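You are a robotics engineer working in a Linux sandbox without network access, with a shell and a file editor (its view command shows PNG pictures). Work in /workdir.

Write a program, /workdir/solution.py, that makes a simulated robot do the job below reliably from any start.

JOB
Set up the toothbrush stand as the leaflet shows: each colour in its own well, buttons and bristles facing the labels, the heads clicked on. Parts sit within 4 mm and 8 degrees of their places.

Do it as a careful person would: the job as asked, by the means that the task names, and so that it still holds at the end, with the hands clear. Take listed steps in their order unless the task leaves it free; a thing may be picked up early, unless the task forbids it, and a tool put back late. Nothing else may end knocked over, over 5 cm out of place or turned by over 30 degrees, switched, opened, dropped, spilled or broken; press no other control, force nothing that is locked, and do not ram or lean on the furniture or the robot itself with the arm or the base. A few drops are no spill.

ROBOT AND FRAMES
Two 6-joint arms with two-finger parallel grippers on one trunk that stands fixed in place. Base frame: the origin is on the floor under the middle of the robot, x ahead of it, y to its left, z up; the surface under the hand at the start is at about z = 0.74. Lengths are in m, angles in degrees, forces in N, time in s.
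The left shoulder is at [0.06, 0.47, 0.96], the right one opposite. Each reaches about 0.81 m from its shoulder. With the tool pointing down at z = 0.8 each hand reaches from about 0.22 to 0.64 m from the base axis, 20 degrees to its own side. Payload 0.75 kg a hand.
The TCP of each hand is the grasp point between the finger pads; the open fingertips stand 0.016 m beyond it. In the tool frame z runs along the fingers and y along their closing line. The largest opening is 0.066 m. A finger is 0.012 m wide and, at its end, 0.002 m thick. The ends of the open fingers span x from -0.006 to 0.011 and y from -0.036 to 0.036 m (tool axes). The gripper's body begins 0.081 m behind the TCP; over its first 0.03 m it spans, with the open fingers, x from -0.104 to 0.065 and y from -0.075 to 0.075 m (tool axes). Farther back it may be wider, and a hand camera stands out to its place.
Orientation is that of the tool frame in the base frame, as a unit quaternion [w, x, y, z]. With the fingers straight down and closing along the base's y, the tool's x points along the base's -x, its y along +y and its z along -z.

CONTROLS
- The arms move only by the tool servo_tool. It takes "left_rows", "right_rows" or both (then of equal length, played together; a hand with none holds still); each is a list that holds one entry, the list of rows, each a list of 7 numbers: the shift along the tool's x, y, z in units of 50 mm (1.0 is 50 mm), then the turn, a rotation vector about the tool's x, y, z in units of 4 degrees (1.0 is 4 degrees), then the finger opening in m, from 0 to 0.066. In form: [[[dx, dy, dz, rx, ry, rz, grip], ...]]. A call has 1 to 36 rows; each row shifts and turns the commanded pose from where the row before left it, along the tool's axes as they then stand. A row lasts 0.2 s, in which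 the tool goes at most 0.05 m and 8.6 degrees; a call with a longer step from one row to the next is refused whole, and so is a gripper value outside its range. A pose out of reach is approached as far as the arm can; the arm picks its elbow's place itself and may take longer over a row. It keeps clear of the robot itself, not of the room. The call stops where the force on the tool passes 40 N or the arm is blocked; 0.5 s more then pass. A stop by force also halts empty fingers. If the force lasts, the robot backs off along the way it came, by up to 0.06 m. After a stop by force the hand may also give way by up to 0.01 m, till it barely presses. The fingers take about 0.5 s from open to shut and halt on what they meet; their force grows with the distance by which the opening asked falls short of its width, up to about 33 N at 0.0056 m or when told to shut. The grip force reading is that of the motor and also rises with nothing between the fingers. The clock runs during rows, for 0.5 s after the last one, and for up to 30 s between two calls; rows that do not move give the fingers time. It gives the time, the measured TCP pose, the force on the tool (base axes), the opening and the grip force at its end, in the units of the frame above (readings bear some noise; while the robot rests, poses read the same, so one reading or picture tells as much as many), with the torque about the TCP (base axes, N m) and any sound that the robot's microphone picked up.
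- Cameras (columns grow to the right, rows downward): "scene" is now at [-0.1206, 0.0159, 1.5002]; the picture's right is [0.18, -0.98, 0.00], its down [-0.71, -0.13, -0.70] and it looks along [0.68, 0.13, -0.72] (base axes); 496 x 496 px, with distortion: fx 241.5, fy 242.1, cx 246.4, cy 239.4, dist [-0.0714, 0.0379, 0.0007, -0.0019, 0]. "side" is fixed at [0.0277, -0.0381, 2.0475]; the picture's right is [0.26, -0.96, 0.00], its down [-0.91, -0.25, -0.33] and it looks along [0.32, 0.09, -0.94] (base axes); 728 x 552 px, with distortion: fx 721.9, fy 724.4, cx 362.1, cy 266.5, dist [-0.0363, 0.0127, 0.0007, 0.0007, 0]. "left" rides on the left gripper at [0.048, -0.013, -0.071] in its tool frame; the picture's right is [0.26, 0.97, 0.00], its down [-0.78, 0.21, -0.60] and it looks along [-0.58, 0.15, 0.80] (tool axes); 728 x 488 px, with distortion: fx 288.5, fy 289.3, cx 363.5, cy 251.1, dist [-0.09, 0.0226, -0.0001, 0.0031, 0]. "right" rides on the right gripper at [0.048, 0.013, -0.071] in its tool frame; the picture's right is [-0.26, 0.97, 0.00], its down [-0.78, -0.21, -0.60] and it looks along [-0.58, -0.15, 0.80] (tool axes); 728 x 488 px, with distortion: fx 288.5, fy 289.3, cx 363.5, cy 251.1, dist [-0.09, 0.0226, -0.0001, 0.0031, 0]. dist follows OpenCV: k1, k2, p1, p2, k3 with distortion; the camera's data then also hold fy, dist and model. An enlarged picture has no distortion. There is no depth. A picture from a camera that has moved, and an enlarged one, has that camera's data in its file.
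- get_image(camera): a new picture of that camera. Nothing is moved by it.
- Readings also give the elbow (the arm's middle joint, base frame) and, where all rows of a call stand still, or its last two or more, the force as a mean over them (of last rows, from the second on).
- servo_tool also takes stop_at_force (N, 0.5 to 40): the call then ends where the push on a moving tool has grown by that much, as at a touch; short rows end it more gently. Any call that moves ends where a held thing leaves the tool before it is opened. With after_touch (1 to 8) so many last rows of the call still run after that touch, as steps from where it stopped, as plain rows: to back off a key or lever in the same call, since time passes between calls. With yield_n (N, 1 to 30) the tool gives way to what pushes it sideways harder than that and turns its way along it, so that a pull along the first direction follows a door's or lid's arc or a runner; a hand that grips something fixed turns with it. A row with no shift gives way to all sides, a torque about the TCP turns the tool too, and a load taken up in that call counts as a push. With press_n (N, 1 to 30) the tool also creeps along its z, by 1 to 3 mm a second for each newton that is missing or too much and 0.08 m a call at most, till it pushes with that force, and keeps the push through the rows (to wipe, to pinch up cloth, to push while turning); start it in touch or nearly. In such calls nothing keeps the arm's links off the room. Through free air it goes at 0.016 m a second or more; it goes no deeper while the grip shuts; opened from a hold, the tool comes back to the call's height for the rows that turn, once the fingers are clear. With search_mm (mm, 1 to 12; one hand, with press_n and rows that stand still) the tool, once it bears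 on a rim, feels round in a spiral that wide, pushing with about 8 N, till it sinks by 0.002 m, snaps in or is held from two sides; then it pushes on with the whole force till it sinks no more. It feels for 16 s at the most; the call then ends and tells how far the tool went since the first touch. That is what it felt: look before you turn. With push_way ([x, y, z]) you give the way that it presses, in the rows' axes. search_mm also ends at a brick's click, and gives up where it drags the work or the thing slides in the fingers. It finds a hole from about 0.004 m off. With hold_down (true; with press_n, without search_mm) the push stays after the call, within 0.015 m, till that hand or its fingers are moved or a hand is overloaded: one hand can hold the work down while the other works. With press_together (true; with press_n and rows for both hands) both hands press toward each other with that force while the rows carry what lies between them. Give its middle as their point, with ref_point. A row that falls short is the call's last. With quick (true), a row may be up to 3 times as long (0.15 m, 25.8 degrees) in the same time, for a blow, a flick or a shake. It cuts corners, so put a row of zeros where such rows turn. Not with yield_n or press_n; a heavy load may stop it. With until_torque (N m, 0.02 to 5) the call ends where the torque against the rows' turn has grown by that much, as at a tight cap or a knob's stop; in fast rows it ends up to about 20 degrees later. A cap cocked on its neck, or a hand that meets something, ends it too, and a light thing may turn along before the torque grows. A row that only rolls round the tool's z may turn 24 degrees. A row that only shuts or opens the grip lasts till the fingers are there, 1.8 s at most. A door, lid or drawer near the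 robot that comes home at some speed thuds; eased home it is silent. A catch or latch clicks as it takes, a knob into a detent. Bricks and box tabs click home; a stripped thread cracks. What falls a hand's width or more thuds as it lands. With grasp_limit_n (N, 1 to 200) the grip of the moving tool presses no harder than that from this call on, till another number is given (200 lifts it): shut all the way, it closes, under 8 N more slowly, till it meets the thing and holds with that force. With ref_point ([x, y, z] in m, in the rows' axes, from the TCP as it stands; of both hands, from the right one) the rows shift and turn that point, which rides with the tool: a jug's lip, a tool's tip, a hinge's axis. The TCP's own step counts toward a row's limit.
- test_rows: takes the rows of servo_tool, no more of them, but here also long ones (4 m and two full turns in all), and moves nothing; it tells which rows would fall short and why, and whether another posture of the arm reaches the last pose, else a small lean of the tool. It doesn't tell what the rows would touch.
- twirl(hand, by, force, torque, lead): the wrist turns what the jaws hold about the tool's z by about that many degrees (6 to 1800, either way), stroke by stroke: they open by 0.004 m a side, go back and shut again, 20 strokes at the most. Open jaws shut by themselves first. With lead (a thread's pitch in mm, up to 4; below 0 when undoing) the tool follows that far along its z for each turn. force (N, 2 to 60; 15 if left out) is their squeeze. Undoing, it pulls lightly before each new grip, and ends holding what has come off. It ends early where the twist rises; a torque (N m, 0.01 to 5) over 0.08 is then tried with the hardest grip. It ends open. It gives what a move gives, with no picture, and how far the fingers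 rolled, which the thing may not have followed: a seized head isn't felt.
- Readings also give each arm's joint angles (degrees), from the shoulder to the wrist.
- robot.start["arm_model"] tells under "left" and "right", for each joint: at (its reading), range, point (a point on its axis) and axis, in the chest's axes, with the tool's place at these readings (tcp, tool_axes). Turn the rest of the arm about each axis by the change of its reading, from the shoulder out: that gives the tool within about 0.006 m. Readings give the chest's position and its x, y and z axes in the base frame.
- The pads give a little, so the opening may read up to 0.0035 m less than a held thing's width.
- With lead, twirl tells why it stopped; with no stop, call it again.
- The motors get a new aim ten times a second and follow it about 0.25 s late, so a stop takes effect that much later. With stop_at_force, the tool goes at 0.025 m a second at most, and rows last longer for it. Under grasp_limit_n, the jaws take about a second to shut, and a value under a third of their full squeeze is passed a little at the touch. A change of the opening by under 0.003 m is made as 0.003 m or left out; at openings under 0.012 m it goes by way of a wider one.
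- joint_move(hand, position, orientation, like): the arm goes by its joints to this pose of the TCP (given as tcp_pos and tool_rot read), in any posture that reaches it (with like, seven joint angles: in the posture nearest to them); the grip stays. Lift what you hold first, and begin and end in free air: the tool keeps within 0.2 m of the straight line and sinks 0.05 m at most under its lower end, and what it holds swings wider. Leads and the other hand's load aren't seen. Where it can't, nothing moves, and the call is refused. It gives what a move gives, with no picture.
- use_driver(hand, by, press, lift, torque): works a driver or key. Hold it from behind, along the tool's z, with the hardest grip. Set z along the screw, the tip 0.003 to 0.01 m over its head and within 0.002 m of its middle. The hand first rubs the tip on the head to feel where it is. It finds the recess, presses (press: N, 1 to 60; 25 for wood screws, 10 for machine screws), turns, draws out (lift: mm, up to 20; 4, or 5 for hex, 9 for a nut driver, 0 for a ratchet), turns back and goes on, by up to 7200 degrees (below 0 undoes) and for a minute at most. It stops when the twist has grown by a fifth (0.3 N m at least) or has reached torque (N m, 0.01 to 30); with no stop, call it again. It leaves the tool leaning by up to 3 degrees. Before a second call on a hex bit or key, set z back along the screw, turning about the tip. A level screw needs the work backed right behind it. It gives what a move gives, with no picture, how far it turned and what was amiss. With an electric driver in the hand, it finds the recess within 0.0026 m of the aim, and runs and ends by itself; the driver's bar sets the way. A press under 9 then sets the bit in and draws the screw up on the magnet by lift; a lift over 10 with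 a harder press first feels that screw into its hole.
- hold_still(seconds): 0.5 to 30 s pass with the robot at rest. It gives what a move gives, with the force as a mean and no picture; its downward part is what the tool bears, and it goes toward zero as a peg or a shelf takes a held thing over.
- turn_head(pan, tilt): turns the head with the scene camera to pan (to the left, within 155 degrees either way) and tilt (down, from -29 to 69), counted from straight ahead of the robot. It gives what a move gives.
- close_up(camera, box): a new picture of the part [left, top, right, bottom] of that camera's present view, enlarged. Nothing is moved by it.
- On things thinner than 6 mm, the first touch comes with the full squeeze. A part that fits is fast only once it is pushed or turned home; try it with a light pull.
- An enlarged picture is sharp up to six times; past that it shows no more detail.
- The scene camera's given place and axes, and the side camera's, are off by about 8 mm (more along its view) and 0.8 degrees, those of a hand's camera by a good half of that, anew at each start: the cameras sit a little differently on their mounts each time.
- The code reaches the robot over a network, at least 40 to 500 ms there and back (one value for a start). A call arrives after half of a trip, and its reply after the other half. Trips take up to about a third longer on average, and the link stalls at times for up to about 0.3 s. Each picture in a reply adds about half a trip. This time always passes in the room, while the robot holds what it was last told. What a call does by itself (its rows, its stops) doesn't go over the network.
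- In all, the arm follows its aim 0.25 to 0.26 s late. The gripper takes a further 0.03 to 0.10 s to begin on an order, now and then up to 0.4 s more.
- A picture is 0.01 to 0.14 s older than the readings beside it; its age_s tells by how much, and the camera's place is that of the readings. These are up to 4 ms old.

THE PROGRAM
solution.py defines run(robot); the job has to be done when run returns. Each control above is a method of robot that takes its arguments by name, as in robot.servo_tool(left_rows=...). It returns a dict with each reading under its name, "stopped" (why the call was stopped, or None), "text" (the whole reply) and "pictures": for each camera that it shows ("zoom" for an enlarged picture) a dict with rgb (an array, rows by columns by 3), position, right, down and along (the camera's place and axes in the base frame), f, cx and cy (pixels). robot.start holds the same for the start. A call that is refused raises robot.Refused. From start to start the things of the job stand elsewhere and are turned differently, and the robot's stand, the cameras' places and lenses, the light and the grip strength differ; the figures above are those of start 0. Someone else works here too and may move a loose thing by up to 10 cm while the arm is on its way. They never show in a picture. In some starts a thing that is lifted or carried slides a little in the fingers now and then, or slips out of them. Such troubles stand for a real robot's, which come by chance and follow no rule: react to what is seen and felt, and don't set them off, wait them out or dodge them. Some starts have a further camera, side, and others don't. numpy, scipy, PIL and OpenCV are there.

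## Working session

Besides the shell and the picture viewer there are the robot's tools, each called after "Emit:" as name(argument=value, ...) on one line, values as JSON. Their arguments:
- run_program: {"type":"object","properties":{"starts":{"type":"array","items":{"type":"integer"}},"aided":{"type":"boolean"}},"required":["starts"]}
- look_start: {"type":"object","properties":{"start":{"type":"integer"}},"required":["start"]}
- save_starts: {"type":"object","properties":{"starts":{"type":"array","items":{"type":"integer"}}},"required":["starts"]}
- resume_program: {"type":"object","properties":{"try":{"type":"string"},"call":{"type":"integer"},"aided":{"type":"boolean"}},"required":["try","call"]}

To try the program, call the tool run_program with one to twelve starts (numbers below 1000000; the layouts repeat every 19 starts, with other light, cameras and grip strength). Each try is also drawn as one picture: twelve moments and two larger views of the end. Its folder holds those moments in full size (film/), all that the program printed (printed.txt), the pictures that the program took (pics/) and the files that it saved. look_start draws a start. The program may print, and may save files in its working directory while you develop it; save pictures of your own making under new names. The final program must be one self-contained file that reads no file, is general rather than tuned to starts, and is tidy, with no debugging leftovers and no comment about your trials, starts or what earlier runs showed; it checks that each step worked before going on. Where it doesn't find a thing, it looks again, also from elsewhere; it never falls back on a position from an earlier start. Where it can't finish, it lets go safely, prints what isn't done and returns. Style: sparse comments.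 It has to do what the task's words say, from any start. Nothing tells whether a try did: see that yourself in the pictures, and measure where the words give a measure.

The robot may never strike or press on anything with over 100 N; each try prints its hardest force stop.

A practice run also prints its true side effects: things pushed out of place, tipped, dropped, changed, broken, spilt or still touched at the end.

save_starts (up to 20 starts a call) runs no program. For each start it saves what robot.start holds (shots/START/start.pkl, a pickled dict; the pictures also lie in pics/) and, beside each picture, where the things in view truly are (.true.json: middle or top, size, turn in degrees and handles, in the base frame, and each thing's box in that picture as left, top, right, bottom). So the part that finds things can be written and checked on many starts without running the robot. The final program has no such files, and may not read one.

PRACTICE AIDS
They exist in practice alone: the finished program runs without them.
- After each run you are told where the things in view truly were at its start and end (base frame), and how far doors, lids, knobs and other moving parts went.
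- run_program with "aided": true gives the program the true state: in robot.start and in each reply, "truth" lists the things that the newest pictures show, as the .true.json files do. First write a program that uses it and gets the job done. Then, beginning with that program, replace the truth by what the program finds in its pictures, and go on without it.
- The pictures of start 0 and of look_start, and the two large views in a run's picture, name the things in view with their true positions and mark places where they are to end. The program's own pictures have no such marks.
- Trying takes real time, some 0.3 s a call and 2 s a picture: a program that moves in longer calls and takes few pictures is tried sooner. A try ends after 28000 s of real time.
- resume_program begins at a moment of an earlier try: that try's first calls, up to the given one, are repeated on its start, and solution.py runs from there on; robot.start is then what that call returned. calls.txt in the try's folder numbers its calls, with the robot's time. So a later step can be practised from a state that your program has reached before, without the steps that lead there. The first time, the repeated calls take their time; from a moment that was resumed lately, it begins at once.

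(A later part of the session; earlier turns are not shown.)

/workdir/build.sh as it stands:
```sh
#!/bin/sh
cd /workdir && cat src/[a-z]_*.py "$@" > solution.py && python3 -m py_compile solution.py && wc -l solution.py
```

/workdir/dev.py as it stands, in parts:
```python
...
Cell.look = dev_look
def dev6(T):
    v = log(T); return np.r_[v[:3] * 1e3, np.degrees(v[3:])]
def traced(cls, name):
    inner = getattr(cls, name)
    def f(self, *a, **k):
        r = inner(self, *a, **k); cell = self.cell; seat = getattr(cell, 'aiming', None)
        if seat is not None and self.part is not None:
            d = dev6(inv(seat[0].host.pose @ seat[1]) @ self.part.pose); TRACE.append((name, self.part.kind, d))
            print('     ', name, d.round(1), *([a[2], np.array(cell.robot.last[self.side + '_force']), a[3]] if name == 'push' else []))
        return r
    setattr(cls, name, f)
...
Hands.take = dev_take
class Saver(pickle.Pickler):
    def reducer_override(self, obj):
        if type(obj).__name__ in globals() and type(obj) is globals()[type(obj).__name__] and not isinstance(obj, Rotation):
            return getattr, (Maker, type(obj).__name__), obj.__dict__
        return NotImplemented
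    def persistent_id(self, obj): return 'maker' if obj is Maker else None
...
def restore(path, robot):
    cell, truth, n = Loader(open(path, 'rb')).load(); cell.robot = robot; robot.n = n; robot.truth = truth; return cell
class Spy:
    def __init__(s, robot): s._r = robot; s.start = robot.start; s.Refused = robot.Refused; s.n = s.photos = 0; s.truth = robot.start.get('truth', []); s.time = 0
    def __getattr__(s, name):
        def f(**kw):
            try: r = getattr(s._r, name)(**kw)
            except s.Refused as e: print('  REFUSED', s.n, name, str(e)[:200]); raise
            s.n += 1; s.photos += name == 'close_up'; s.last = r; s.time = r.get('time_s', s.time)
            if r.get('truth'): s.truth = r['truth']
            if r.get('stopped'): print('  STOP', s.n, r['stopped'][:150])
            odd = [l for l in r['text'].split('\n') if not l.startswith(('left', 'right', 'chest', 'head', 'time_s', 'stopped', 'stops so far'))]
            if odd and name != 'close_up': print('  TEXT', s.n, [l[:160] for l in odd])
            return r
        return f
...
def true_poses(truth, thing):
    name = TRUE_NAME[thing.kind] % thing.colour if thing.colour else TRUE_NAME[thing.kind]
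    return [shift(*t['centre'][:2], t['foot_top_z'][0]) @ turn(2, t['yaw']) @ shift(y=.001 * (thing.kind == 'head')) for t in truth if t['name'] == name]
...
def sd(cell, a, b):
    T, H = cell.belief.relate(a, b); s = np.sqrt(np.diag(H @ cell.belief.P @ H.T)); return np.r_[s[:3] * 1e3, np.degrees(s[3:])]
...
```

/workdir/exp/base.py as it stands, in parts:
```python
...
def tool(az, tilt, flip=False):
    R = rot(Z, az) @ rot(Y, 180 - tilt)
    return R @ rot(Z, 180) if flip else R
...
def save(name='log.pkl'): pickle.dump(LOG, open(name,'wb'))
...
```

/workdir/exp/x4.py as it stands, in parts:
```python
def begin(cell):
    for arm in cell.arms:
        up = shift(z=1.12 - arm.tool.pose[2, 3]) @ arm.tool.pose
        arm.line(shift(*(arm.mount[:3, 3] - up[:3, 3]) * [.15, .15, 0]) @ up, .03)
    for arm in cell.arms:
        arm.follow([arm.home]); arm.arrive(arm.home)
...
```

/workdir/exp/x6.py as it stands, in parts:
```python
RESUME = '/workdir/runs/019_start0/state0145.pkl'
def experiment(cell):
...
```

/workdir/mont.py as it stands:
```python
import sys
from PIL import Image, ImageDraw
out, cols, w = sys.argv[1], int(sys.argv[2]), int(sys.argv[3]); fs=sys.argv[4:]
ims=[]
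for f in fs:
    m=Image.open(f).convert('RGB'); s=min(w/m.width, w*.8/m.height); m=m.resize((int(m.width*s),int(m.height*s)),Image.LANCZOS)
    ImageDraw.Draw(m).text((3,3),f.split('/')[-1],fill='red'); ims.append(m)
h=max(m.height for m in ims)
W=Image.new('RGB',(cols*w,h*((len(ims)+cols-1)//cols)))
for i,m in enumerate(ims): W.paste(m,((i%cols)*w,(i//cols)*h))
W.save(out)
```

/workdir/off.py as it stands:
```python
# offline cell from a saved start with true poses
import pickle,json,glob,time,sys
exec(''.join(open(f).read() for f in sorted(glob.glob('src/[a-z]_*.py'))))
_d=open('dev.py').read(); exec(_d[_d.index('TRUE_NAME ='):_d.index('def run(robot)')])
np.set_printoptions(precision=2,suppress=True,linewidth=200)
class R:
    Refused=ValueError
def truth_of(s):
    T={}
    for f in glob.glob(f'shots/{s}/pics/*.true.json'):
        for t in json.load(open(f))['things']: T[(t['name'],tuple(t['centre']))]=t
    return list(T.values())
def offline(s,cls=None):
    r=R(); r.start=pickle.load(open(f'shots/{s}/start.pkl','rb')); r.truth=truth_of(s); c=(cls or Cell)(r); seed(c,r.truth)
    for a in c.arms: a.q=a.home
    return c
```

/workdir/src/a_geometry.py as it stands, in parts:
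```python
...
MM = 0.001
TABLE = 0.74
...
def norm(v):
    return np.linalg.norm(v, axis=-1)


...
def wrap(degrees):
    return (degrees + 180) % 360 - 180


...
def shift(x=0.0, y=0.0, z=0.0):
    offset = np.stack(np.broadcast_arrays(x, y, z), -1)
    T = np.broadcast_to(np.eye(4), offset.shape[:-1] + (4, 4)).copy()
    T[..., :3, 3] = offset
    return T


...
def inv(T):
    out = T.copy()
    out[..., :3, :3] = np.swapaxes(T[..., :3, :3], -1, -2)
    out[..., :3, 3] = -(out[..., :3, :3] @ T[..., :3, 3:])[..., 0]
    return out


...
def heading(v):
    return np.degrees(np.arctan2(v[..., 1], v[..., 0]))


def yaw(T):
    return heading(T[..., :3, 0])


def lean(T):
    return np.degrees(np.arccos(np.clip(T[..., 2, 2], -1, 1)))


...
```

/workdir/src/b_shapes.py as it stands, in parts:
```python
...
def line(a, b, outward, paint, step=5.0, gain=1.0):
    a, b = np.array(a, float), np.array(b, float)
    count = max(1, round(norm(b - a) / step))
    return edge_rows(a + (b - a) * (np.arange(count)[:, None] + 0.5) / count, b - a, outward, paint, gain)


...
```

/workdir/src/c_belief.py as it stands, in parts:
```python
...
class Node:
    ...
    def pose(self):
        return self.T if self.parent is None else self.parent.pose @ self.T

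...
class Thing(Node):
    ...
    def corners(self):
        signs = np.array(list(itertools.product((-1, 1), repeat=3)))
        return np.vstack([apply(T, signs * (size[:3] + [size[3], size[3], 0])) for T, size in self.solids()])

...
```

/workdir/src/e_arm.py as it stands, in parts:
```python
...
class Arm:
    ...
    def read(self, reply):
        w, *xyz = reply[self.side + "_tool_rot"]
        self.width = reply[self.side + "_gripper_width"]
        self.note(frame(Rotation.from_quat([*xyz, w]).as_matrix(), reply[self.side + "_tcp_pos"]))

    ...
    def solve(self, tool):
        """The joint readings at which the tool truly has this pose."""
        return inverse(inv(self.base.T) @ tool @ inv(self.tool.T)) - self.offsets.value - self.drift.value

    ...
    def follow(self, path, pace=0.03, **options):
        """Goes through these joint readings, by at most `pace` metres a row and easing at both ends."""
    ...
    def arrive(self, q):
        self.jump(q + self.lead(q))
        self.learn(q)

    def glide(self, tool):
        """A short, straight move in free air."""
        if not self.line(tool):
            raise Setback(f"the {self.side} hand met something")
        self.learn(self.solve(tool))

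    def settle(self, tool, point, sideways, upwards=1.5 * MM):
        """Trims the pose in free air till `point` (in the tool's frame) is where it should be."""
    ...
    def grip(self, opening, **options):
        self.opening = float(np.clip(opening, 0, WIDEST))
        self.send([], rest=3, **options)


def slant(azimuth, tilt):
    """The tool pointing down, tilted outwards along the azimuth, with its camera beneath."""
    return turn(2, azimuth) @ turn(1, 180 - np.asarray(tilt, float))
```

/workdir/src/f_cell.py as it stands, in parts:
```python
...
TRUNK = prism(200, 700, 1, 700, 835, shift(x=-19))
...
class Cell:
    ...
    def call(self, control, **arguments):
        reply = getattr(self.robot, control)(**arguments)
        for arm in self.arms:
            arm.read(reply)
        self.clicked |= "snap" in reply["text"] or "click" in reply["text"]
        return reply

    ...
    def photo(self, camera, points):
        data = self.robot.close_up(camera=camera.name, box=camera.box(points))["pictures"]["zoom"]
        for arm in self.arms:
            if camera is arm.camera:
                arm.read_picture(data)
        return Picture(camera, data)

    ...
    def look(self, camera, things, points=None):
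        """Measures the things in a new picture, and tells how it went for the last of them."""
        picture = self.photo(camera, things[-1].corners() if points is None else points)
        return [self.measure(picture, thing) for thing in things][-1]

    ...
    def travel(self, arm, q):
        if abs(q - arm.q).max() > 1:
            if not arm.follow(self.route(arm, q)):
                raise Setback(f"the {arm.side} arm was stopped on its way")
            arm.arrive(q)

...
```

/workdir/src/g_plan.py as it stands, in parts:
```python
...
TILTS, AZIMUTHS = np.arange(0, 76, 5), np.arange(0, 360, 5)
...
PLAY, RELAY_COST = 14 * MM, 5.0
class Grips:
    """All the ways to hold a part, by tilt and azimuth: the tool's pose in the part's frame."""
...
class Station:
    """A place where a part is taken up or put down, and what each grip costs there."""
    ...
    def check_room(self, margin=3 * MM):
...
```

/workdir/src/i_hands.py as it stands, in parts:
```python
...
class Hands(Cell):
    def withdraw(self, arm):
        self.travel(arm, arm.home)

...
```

Emit:
resume_program(try="019_start0", call=145, aided=true)

```text
start 0: the program ran to its end; ended at 482 s after 201 calls; force stops 0; side effects: tb head is still touched; picture: runs/020_start0/film.png
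truly, at the start (base frame, m): toothbrush stand middle [0.361, 0.069, 0.753], turned -67.0 degrees; pink brush handle middle [0.576, 0.253, 0.831], turned -60.0 degrees; pink ring middle [0.482, 0.138, 0.744], turned -134.0 degrees; brush hood middle [0.602, -0.142, 0.785], turned -1.0 degrees; blue brush handle middle [0.357, 0.442, 0.831], turned -138.0 degrees; blue ring middle [0.511, 0.052, 0.744], turned 4.0 degrees; brush hood middle [0.443, -0.1, 0.785], turned -41.0 degrees; green brush handle middle [0.364, 0.325, 0.831], turned -55.0 degrees; green ring middle [0.508, 0.189, 0.744], turned -84.0 degrees; brush hood middle [0.513, -0.231, 0.785], turned -9.0 degrees; sand timer middle [0.486, -0.011, 0.781], turned 127.0 degrees; brush head middle [0.308, -0.129, 0.786], turned -68.0 degrees; brush head middle [0.325, -0.171, 0.786], turned -68.0 degrees; brush head middle [0.341, -0.213, 0.786], turned -68.0 degrees; peg block middle [0.326, -0.171, 0.75], turned -68.0 degrees; toothbrush stand leaflet middle [0.744, 0.161, 0.873], turned -93.0 degrees
truly, at the end (base frame, m): toothbrush stand middle [0.361, 0.069, 0.753], turned -67.0 degrees; pink brush handle middle [0.576, 0.253, 0.831], turned -60.0 degrees; pink ring middle [0.482, 0.138, 0.744], turned -134.0 degrees; brush hood middle [0.602, -0.142, 0.785], turned -1.0 degrees; blue brush handle middle [0.357, 0.442, 0.831], turned -138.0 degrees; blue ring middle [0.511, 0.052, 0.744], turned 4.0 degrees; brush hood middle [0.443, -0.1, 0.785], turned -41.0 degrees; green brush handle middle [0.375, 0.047, 0.837], turned -66.0 degrees; green ring middle [0.376, 0.047, 0.9], turned -103.0 degrees; brush hood middle [0.513, -0.231, 0.785], turned -9.0 degrees; sand timer middle [0.396,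 -0.001, 0.791], turned 133.0 degrees; brush head middle [0.396, 0.548, 1.134], turned 8.0 degrees; brush head middle [0.325, -0.171, 0.786], turned -68.0 degrees; brush head middle [0.342, -0.213, 0.786], turned -68.0 degrees; peg block middle [0.326, -0.171, 0.75], turned -68.0 degrees
]
 [33.6 31.4 30.3 28.6 27.5 24.5 23.1 22.8 22.  20.2 18.6 17. ]]
offset [-2.  0.]
[[-3.1 -2.2 -2.2 -1.3 -1.9 -1.6 -2.  -1.8 -1.6 -2.  -1.8 -1.7]
 [ 0.1  0.2  0.4 -0.2 -0.5 -0.5 -0.5 -0.1 -0.  -0.2 -0.2  0.1]
 [34.3 30.9 30.  29.3 26.7 25.4 24.  23.4 21.4 19.8 18.1 17. ]]
offset [0. 2.]
[[ 0.6  0.5  0.2 -0.3  0.  -0.4 -0.6  0.2  0.3  0.4  0.6  0.5]
 [ 1.9  2.1  1.6  1.4  1.9  2.   2.   2.1  1.2  1.2  1.   1.1]
 [33.3 31.5 30.4 28.4 26.7 24.7 24.2 22.7 21.  20.3 18.4 16.7]]
offset [ 0. -2.]
[[ 1.   0.4 -0.2 -0.5 -0.3 -0.4  0.1  0.5  0.5  0.5  0.7  0.8]
 [-3.1 -1.  -1.3 -1.7 -1.5 -1.9 -1.8 -1.6 -1.9 -1.9 -1.7 -2. ]
 [34.2 31.3 30.3 27.8 25.8 25.2 24.4 23.2 21.7 20.  19.2 17.6]]
offset [1.5 1.5]
[[ 1.7  1.5  1.8  1.6  1.4  1.3  1.6  1.8  1.7  1.3  1.3  1.9]
 [ 2.1  2.1  2.1  2.1  1.9  1.8  1.2  1.   1.1  1.   0.8  1. ]
 [33.3 31.6 29.9 27.9 26.9 26.2 24.1 23.  21.2 19.1 17.6 16.3]]
offset [0. 0.]
[[ 0.7  0.8 -0.1 -0.9 -0.2  0.5  0.5  0.1 -0.3 -0.4  0.2 -0.5]
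 [-1.5 -0.7  0.2  1.6  1.1 -0.3 -0.6  0.6  0.3  0.4  0.5  0.4]
 [33.  32.3 29.7 27.  27.  25.2 24.3 24.  21.2 19.6 18.8 16.8]]
   look left 4  handle:0.85/s1/n59/d0.1 head:0.77/s3/n87/d0.1 [ 1.7  0.4  1.  -6.2]
   look right 5  handle:0.83/s2/n66/d0.0 head:0.93/s2/n87/d0.1 [ 1.7  0.4  1.  -6.1]
call 305
   look right 6  block:0.98/s2/n58/d0.8 [ 0.9  0.8  0.  -0.4]
   look right 7  head:0.78/s4/n67/d0.3 [ 0.8  0.6  0.1 -1.5]
   look right 8  block:0.90/s3/n61/d0.3 [ 0.9  0.9  0.  -0.5]
   look right 9  head:0.90/s6/n69/d0.4 [ 0.9  0.5  0.2 -0.8]
   look right 10  block:1.00/s1/n53/d0.1 [ 0.7  0.8  0.  -0.5]
   look right 11  head:0.85/s2/n81/d0.1 [ 0.8  0.5  0.2 -0.7]
   look right 12  block:0.91/s1/n44/d0.1 [ 0.8  0.8  0.  -0.5]
   look right 13  head:0.77/s3/n69/d0.0 [ 0.9  0.5  0.2 -0.7]
   look right 14  block:0.86/s1/n56/d0.1 [ 0.8  0.9  0.  -0.5]
   look right 15  head:0.78/s1/n60/d0.0 [ 1.   0.6  0.2 -0.7]
   look right 16  block:0.90/s3/n39/d0.2 [ 1.   1.   0.  -0.5]
   look right 17  head:0.83/s3/n60/d0.7 [ 0.3  0.8  0.1 -0. ]
   look right 18  block:0.93/s0/n29/d0.0 [ 1.   0.9  0.  -0.5]
   look right 19  head:0.81/s3/n70/d0.2 [0.5 0.8 0.1 0.3]
   look right 20  block:0.91/s0/n66/d0.1 [ 1.   0.9  0.  -0.5]
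   look right 21  head:0.90/s1/n70/d0.1 [0.6 0.7 0.1 0. ]
   look right 22  block:0.94/s3/n64/d0.1 [ 1.   1.   0.  -0.5]
   look right 23  head:0.76/s0/n68/LOOSE2/d0.5 [ 0.5  0.7  0.6 -1.4]
block -68.48045193798342 [np.float64(-68.69420838183277), np.float64(-69.44452991267515)]
real 309 cpu 5
```

```bash
cd /workdir; head -30 runs/020_start0/printed.txt | cut -c1-150; python3 mont.py /tmp/m.png 4 450 runs/020_start0/o00[2379].jpg runs/020_start0/o01[13579].jpg runs/020_start0/o02[13].jpg runs/020_start0/o005.jpg
```

```text
   look left 0  handle:0.83/s1/n54/d0.0 head:0.82/s6/n89/d0.6 [ 1.9  1.3  0.7 -3.1]
   look right 1  handle:0.86/s2/n57/d0.0 head:0.94/s4/n87/d0.2 [ 2.   0.4  0.5 -3.2]
   look left 2  head:NO 0.59/s5/n54/d0.0 [ 2.   0.5  0.6 -3.2]
   look right 3  head:0.66/s0/n56/d0.0 [ 2.   0.5  0.6 -3. ]
offset [0. 0.]
[[ 0.5 -0.1 -0.3  0.3  0.4  0.2 -0.4 -0.5 -0.  -0.3 -0.2  0. ]
 [-2.3  0.4  0.9 -0.5 -0.6 -0.6  0.7  0.1  0.2  1.2  0.8  0.4]
 [32.6 30.7 30.1 28.8 27.3 25.8 22.8 22.5 20.7 20.1 19.2 17.4]]
offset [1. 0.]
[[ 0.6  1.2  1.4  0.9  0.9  0.2  0.2  1.1  1.7  1.4  1.7  2. ]
 [-0.4 -0.   0.1  0.2  0.   1.3  0.8  0.9 -1.4  1.3 -0.2 -0.1]
 [34.2 31.3 29.3 28.4 26.7 24.2 23.7 22.9 21.6 19.8 19.2 18. ]]
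offset [-1.  0.]
[[ 1.4 -1.1 -1.1 -1.4 -1.6 -1.1 -0.6 -0.5 -0.5 -0.5 -0.8 -1.1]
 [-1.   0.9 -0.7  0.5 -0.1  0.7  0.9 -1.5 -0.8 -0.1 -0.2  0.1]
 [34.  30.7 29.1 29.  27.3 26.7 24.7 22.9 21.4 20.2 18.6 17.5]]
offset [0. 1.]
[[ 1.2 -0.5 -0.5 -0.2 -1.5 -0.5 -0.5  0.   1.3  1.3  1.5  2.2]
 [-0.4  0.7  0.7  1.   0.7  0.9  0.8  1.   0.9  1.4  1.6  0.8]
 [33.5 30.2 29.9 28.9 24.7 25.  23.3 22.6 22.  21.4 20.6 18.3]]
offset [ 0. -1.]
[[ 2.3  1.1  0.3 -0.2 -0.  -0.4  0.1  0.6  0.4  0.7 -0.   0.4]
 [-2.2 -0.6  0.2  0.4 -0.4 -2.  -0.5 -1.  -1.  -1.5 -1.1 -1. ]
 [35.7 32.8 29.8 28.3 27.2 24.8 24.8 22.7 21.5 20.3 18.9 17.5]]
offset [2. 0.]
[[ 1.9  2.4  2.5  2.2  1.7  2.8  2.2  2.1  1.6  2.2  1.7  1.9]
 [-0.2 -0.   0.1 -0.4 -0.3  0.3  0.2  0.  -0.4 -0.4 -0.5 -0.8]
 [33.6 31.4 30.3 28.6 27.5 24.5 23.1 22.8 22.  20.2 18.6 17. ]]
offset [-2.  0.]
[[-3.1 -2.2 -2.2 -1.3 -1.9 -1.6 -2.  -1.8 -1.6 -2.  -1.8 -1.7]
```

View /tmp/m.png

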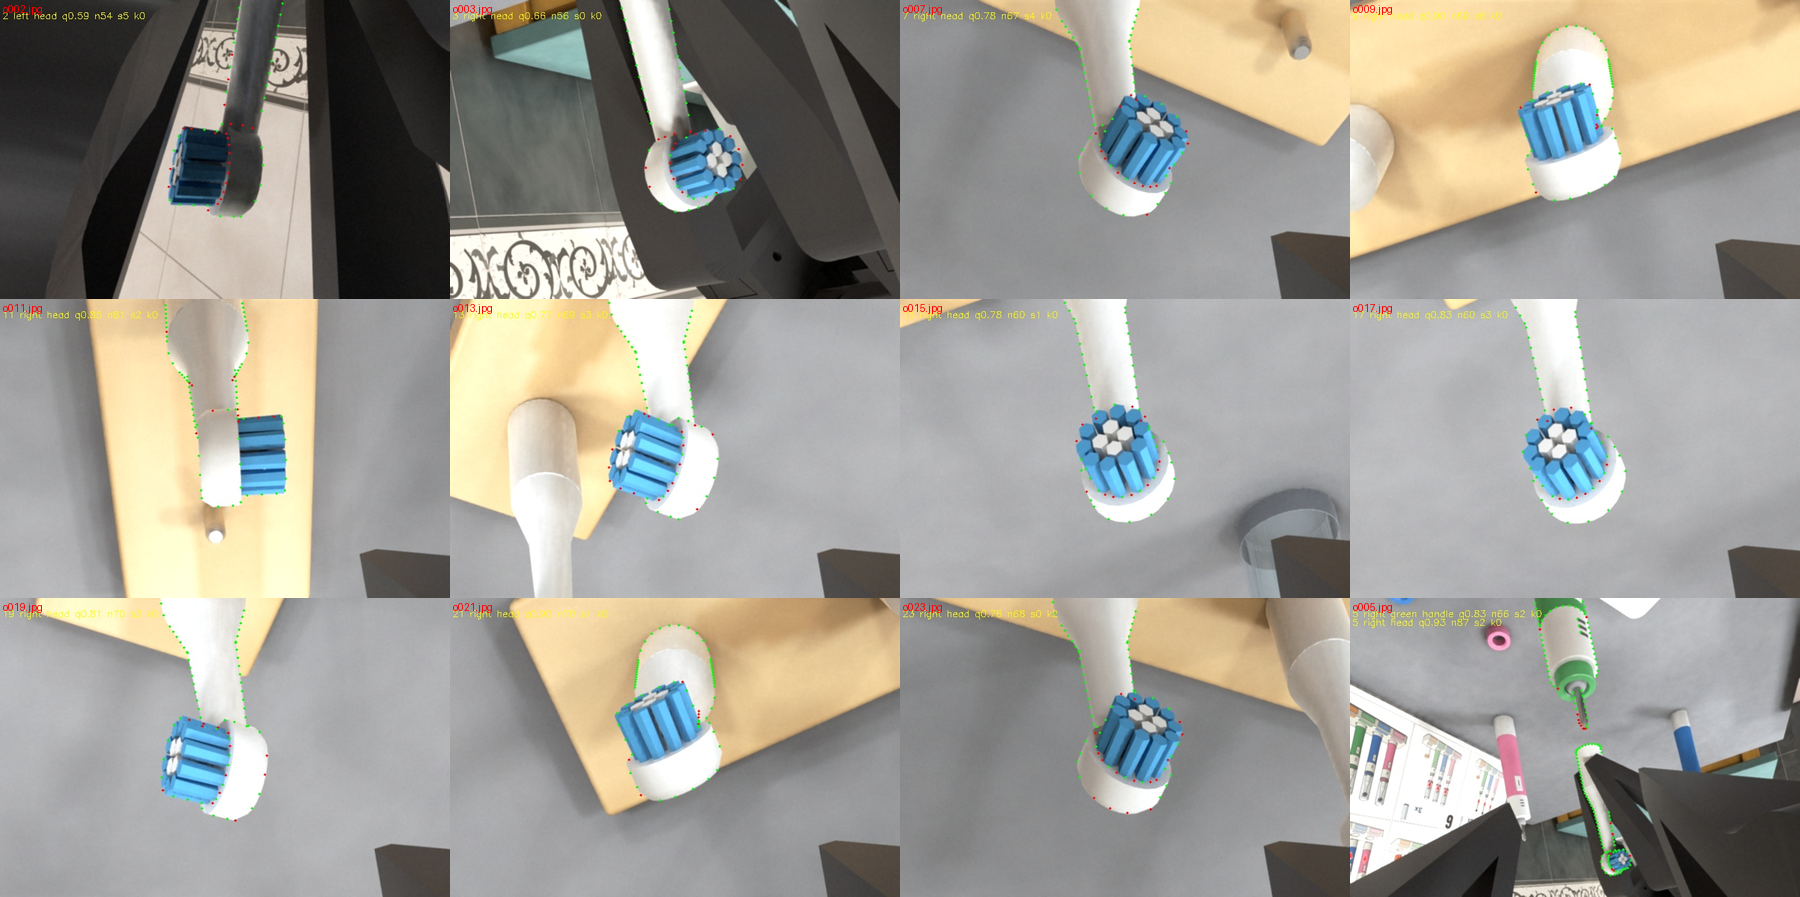

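```bash
cd /workdir; cat > /tmp/s.py <<'E'
exec(open('off.py').read())
_d=open('dev.py').read(); exec(_d[_d.index('def dev6'):_d.index('def traced')]); exec(_d[_d.index('class Saver'):_d.index('class Spy')])
for p in ('runs/019_start0/state0145.pkl','runs/020_start0/state0305.pkl'):
    r=R(); c=restore(p,r); h=c.heads[0]; M=inv(h.T); print(heading(M[:3,1]), heading(M[:3,2]), lean(M), yaw(h.pose), [ (t['name'],t['yaw'],t['tilt']) for t in r.truth])
    print(sd(c,c.arms[0].tool,h))
E
python3 /tmp/s.py
```

```text
102.72657471701432 11.012085739580913 144.31510975581367 -69.16488970759909 [('toothbrush stand', -67.0, 0), ('pink brush handle', -60.0, 0), ('pink ring', -134.0, 0), ('brush hood', -1.0, 0), ('blue brush handle', -138.0, 0), ('blue ring', 4.0, 0), ('brush hood', -41.0, 0), ('green brush handle', -66.0, 0), ('green ring', -102.0, 0), ('brush hood', -9.0, 0), ('sand timer', 133.0, 0), ('brush head', -66.0, 1), ('brush head', -68.0, 0), ('brush head', -68.0, 0), ('peg block', -68.0, 0), ('toothbrush stand leaflet', -93.0, 0)]
[0.68 0.42 0.66 0.72 0.79 1.32]
102.1943053689377 11.495994959337475 144.5409717645067 -65.12155081587585 [('toothbrush stand', -67.0, 0), ('pink brush handle', -60.0, 0), ('pink ring', -134.0, 0), ('brush hood', -1.0, 0), ('blue brush handle', -138.0, 0), ('blue ring', 4.0, 0), ('brush hood', -41.0, 0), ('green brush handle', -66.0, 0), ('green ring', -103.0, 0), ('brush hood', -9.0, 0), ('sand timer', 133.0, 0), ('brush head', -59.0, 1), ('brush head', -68.0, 0), ('brush head', -68.0, 0), ('peg block', -68.0, 0), ('toothbrush stand leaflet', -93.0, 0)]
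[0.32 0.2  0.15 0.27 0.29 0.57]
```

```bash
cd /workdir; cat > exp/x7.py <<'E'
RESUME = '/workdir/runs/018_start0/state0119.pkl'
def experiment(cell):
    left, arm = cell.arms; part = cell.heads[2]; cell.withdraw(left)
    grips = Grips(part); st = Station(cell, part, part.pose).check_room(); ti = 5
    good = np.flatnonzero(st.costs[arm][ti] < 12); print(AZIMUTHS[good])
    def tyaw():
        cell.photo(cell.camera, part.corners()); c = true_poses(cell.robot.truth, part)
        return yaw(min(c, key=lambda T: norm(T[:3, 3] - part.pose[:3, 3])))
    base = part.pose.copy(); y = tyaw()
    mid = good[len(good) // 2]
    for k in (good[::2] if len(good) < 26 else good[len(good) // 2 - 12:len(good) // 2 + 13:2]):
        hold, back = grips.poses[ti, k], grips.backs[ti, k]
        arm.grip(grips.width + PLAY); cell.travel(arm, arm.solve(base @ back)); cell.look(arm.camera, [part]); base[:3, 3] = part.pose[:3, 3]
        arm.glide(base @ back); arm.glide(base @ hold); arm.settle(base @ hold, grips.pad, .6 * MM)
        az = heading(arm.tool.pose[:3, 1]); arm.grip(0, grasp_limit_n=200); w0 = arm.width
        arm.line(shift(z=.004) @ arm.tool.pose); y1 = tyaw(); cell.call('hold_still', seconds=30); y2 = tyaw(); w1 = arm.width
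        arm.line(base @ hold); arm.grip(grips.width + PLAY); arm.line(base @ back); y3 = tyaw()
        print('RES closing line', round(wrap(az - y)), '->', round(wrap(az - y1)), round(wrap(az - y2)), round(wrap(az - y3)), 'width', w0, w1); y = y3
E
./build.sh dev.py exp/x7.py
```

```text
1427 solution.py
```

Emit:
resume_program(try="018_start0", call=119, aided=true)

```text
start 0: the program ran to its end; ended at 866 s after 229 calls; force stops 0; side effects: none; picture: runs/021_start0/film.png
truly, at the start (base frame, m): toothbrush stand middle [0.361, 0.069, 0.753], turned -67.0 degrees; pink brush handle middle [0.576, 0.253, 0.831], turned -60.0 degrees; pink ring middle [0.482, 0.138, 0.744], turned -134.0 degrees; brush hood middle [0.602, -0.142, 0.785], turned -1.0 degrees; blue brush handle middle [0.357, 0.442, 0.831], turned -138.0 degrees; blue ring middle [0.511, 0.052, 0.744], turned 4.0 degrees; brush hood middle [0.443, -0.1, 0.785], turned -41.0 degrees; green brush handle middle [0.364, 0.325, 0.831], turned -55.0 degrees; green ring middle [0.508, 0.189, 0.744], turned -84.0 degrees; brush hood middle [0.513, -0.231, 0.785], turned -9.0 degrees; sand timer middle [0.486, -0.011, 0.781], turned 127.0 degrees; brush head middle [0.308, -0.129, 0.786], turned -68.0 degrees; brush head middle [0.325, -0.171, 0.786], turned -68.0 degrees; brush head middle [0.341, -0.213, 0.786], turned -68.0 degrees; peg block middle [0.326, -0.171, 0.75], turned -68.0 degrees; toothbrush stand leaflet middle [0.744, 0.161, 0.873], turned -93.0 degrees
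truly, at the end (base frame, m): toothbrush stand middle [0.361, 0.069, 0.753], turned -67.0 degrees; pink brush handle middle [0.576, 0.253, 0.831], turned -60.0 degrees; pink ring middle [0.482, 0.138, 0.744], turned -134.0 degrees; brush hood middle [0.602, -0.142, 0.785], turned -1.0 degrees; blue brush handle middle [0.357, 0.442, 0.831], turned -138.0 degrees; blue ring middle [0.511, 0.052, 0.744], turned 4.0 degrees; brush hood middle [0.443, -0.1, 0.785], turned -41.0 degrees; green brush handle middle [0.376, 0.047, 0.837], turned -66.0 degrees; green ring middle [0.375, 0.047, 0.9], turned -102.0 degrees; brush hood middle [0.513, -0.231, 0.785], turned -9.0 degrees; sand timer middle [0.396, -0.001, 0.791], turned 133.0 degrees; brush head middle [0.308, -0.123, 0.786], turned -68.0 degrees; brush head middle [0.325, -0.165, 0.786], turned -68.0 degrees; brush head middle [0.342, -0.207, 0.786], turned -70.0 degrees; peg block middle [0.326, -0.165, 0.75], turned -68.0 degrees
[130 135 140 145 150 155 160 165 170 175 180 185 190 195 200 205 210 215 220 225 230 235 240 245 250 350]
   look right 0  head:0.89/s3/n105/d0.9 [ 0.9  1.2 -0.1 -0.7]
RES closing line -135 -> -134 -134 -135 width 0.0122 0.0122
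   look right 1  head:0.87/s6/n105/d0.7 [-0.6 -0.4 -0.1 -0.6]
RES closing line -125 -> -130 -131 -130 width 0.0122 0.0122
   look right 2  head:0.86/s2/n99/LOOSE2/d2.0 [ 0.1  0.4 -0.6  0.1]
RES closing line -120 -> -120 -121 -121 width 0.0125 0.0125
   look right 3  head:0.87/s5/n105/d1.0 [-1.  -0.3 -0.4 -0.9]
RES closing line -111 -> -107 -107 -107 width 0.0129 0.0129
   look right 4  head:0.87/s1/n105/LOOSE2/d1.1 [-0.2 -0.2 -0.1  1.3]
RES closing line -97 -> -97 -96 -96 width 0.0122 0.0122
   look right 5  head:0.82/s8/n95/d0.9 [-0.6 -0.5 -0.4  1.6]
RES closing line -86 -> -84 -85 -85 width 0.0122 0.0122
   look right 6  head:0.93/s2/n98/LOOSE2/d1.9 [-0.3  0.2 -1.  -1.2]
RES closing line -75 -> -75 -75 -75 width 0.0125 0.0125
   look right 7  head:0.85/s7/n93/d0.7 [ 1.1  0.1 -0.9 -1.1]
RES closing line -65 -> -63 -63 -63 width 0.0129 0.0129
   look right 8  head:0.74/s1/n93/d0.3 [ 0.2 -0.7 -0.8  0.8]
RES closing line -53 -> -48 -48 -48 width 0.0122 0.0122
   look right 9  head:0.66/s5/n94/d0.3 [ 0.3  0.3 -0.7  5.7]
RES closing line -38 -> -38 -39 -39 width 0.0122 0.0122
   look right 10  head:0.76/s1/n98/LOOSE2/d0.6 [ 0.7 -0.1 -0.3 -1.6]
RES closing line -29 -> -33 -33 -33 width 0.0125 0.0125
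   look right 11  head:0.87/s1/n98/LOOSE2/d1.1 [ 1.3 -0.1  0.7 -0.2]
RES closing line -23 -> -26 -26 -26 width 0.0129 0.0129
   look right 12  head:0.92/s2/n98/LOOSE2/d1.9 [ 1.9 -0.3  0.2  0.9]
RES closing line 79 -> 81 82 82 width 0.0125 0.0125
real 571 cpu 6
```

```bash
cd /workdir
ls shots; python3 - <<'E'
from PIL import Image
import glob
W=Image.new('RGB',(5*380,4*250))
for s in range(19):
    m=Image.open(f'/workdir/shots/{s}/pics/000_side.png').convert('RGB').resize((380,288)).crop((0,0,380,250)); W.paste(m,((s%5)*380,(s//5)*250))
W.save('/tmp/m.png')
E
```

```text
0
1
10
11
12
13
14
15
16
17
18
2
3
4
5
6
7
8
9
```

View /tmp/m.png

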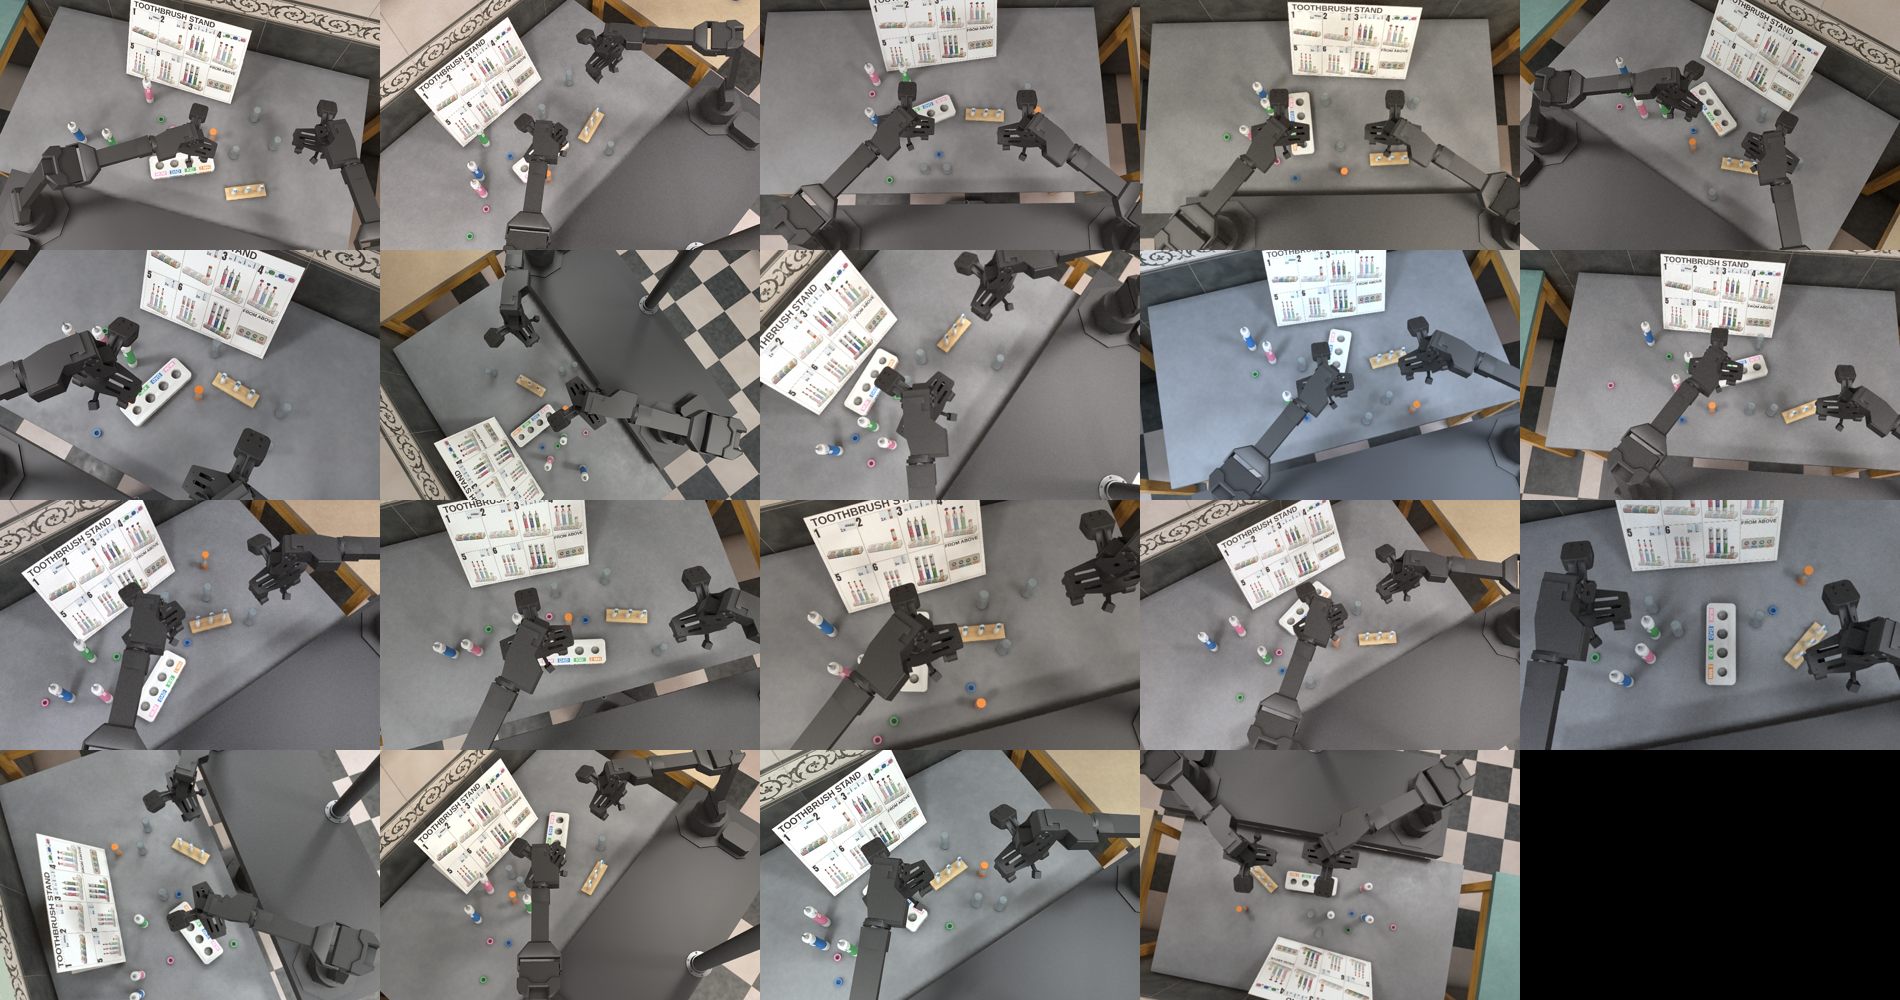

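```bash
cd /workdir; cat > exp/x8.py <<'E'
def experiment(cell):
    begin(cell); out = dict(start={k: v for k, v in cell.robot.start.items()}, shots=[])
    out['start']['pictures'] = {k: v for k, v in out['start']['pictures'].items() if k != 'side'}
    def shot(tag, camera, pts, box=None):
        r = cell.robot.close_up(camera=camera.name, box=box or camera.box(np.array(pts))); d = dict(r['pictures']['zoom'])
        d['rgb'] = cv2.imencode('.png', d['rgb'])[1]
        out['shots'].append(dict(tag=tag, camera=camera.name, data=d, q=[a.q for a in cell.arms], width=[a.width for a in cell.arms], truth=r.get('truth'), pts=np.array(pts)))
    box = lambda xs, ys: [(x, y, z) for x in xs for y in ys for z in (TABLE, TABLE + .19)]
    shot('all', cell.camera, box((.19, .9), (-.4, .6)))
    for ys in ((-.48, -.06), (-.06, .34), (.34, .76)): shot('wide', cell.camera, box((.19, .76), ys))
    for ys in ((-.45, -.15), (-.15, .13), (.13, .41), (.41, .72)):
        for xs in ((.19, .46), (.46, .76)): shot('fine', cell.camera, box(xs, ys))
    for arm in cell.arms:
        for p, az, tilt in (((.45, .42, 1.13), -10, 22), ((.5, .14, 1.13), -35, 22)) if arm.sign > 0 else (((.45, -.2, 1.13), 30, 22), ((.5, .05, 1.13), 45, 22)):
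            q = arm.solve(shift(*p) @ slant(az, tilt)); arm.follow([q]); arm.arrive(q)
            shot('hand', arm.camera, [p], [110, 2, 620, 344])
        arm.follow([arm.home])
    pickle.dump(out, open('survey.pkl', 'wb'))
E
./build.sh dev.py exp/x8.py
```

```text
1427 solution.py
```

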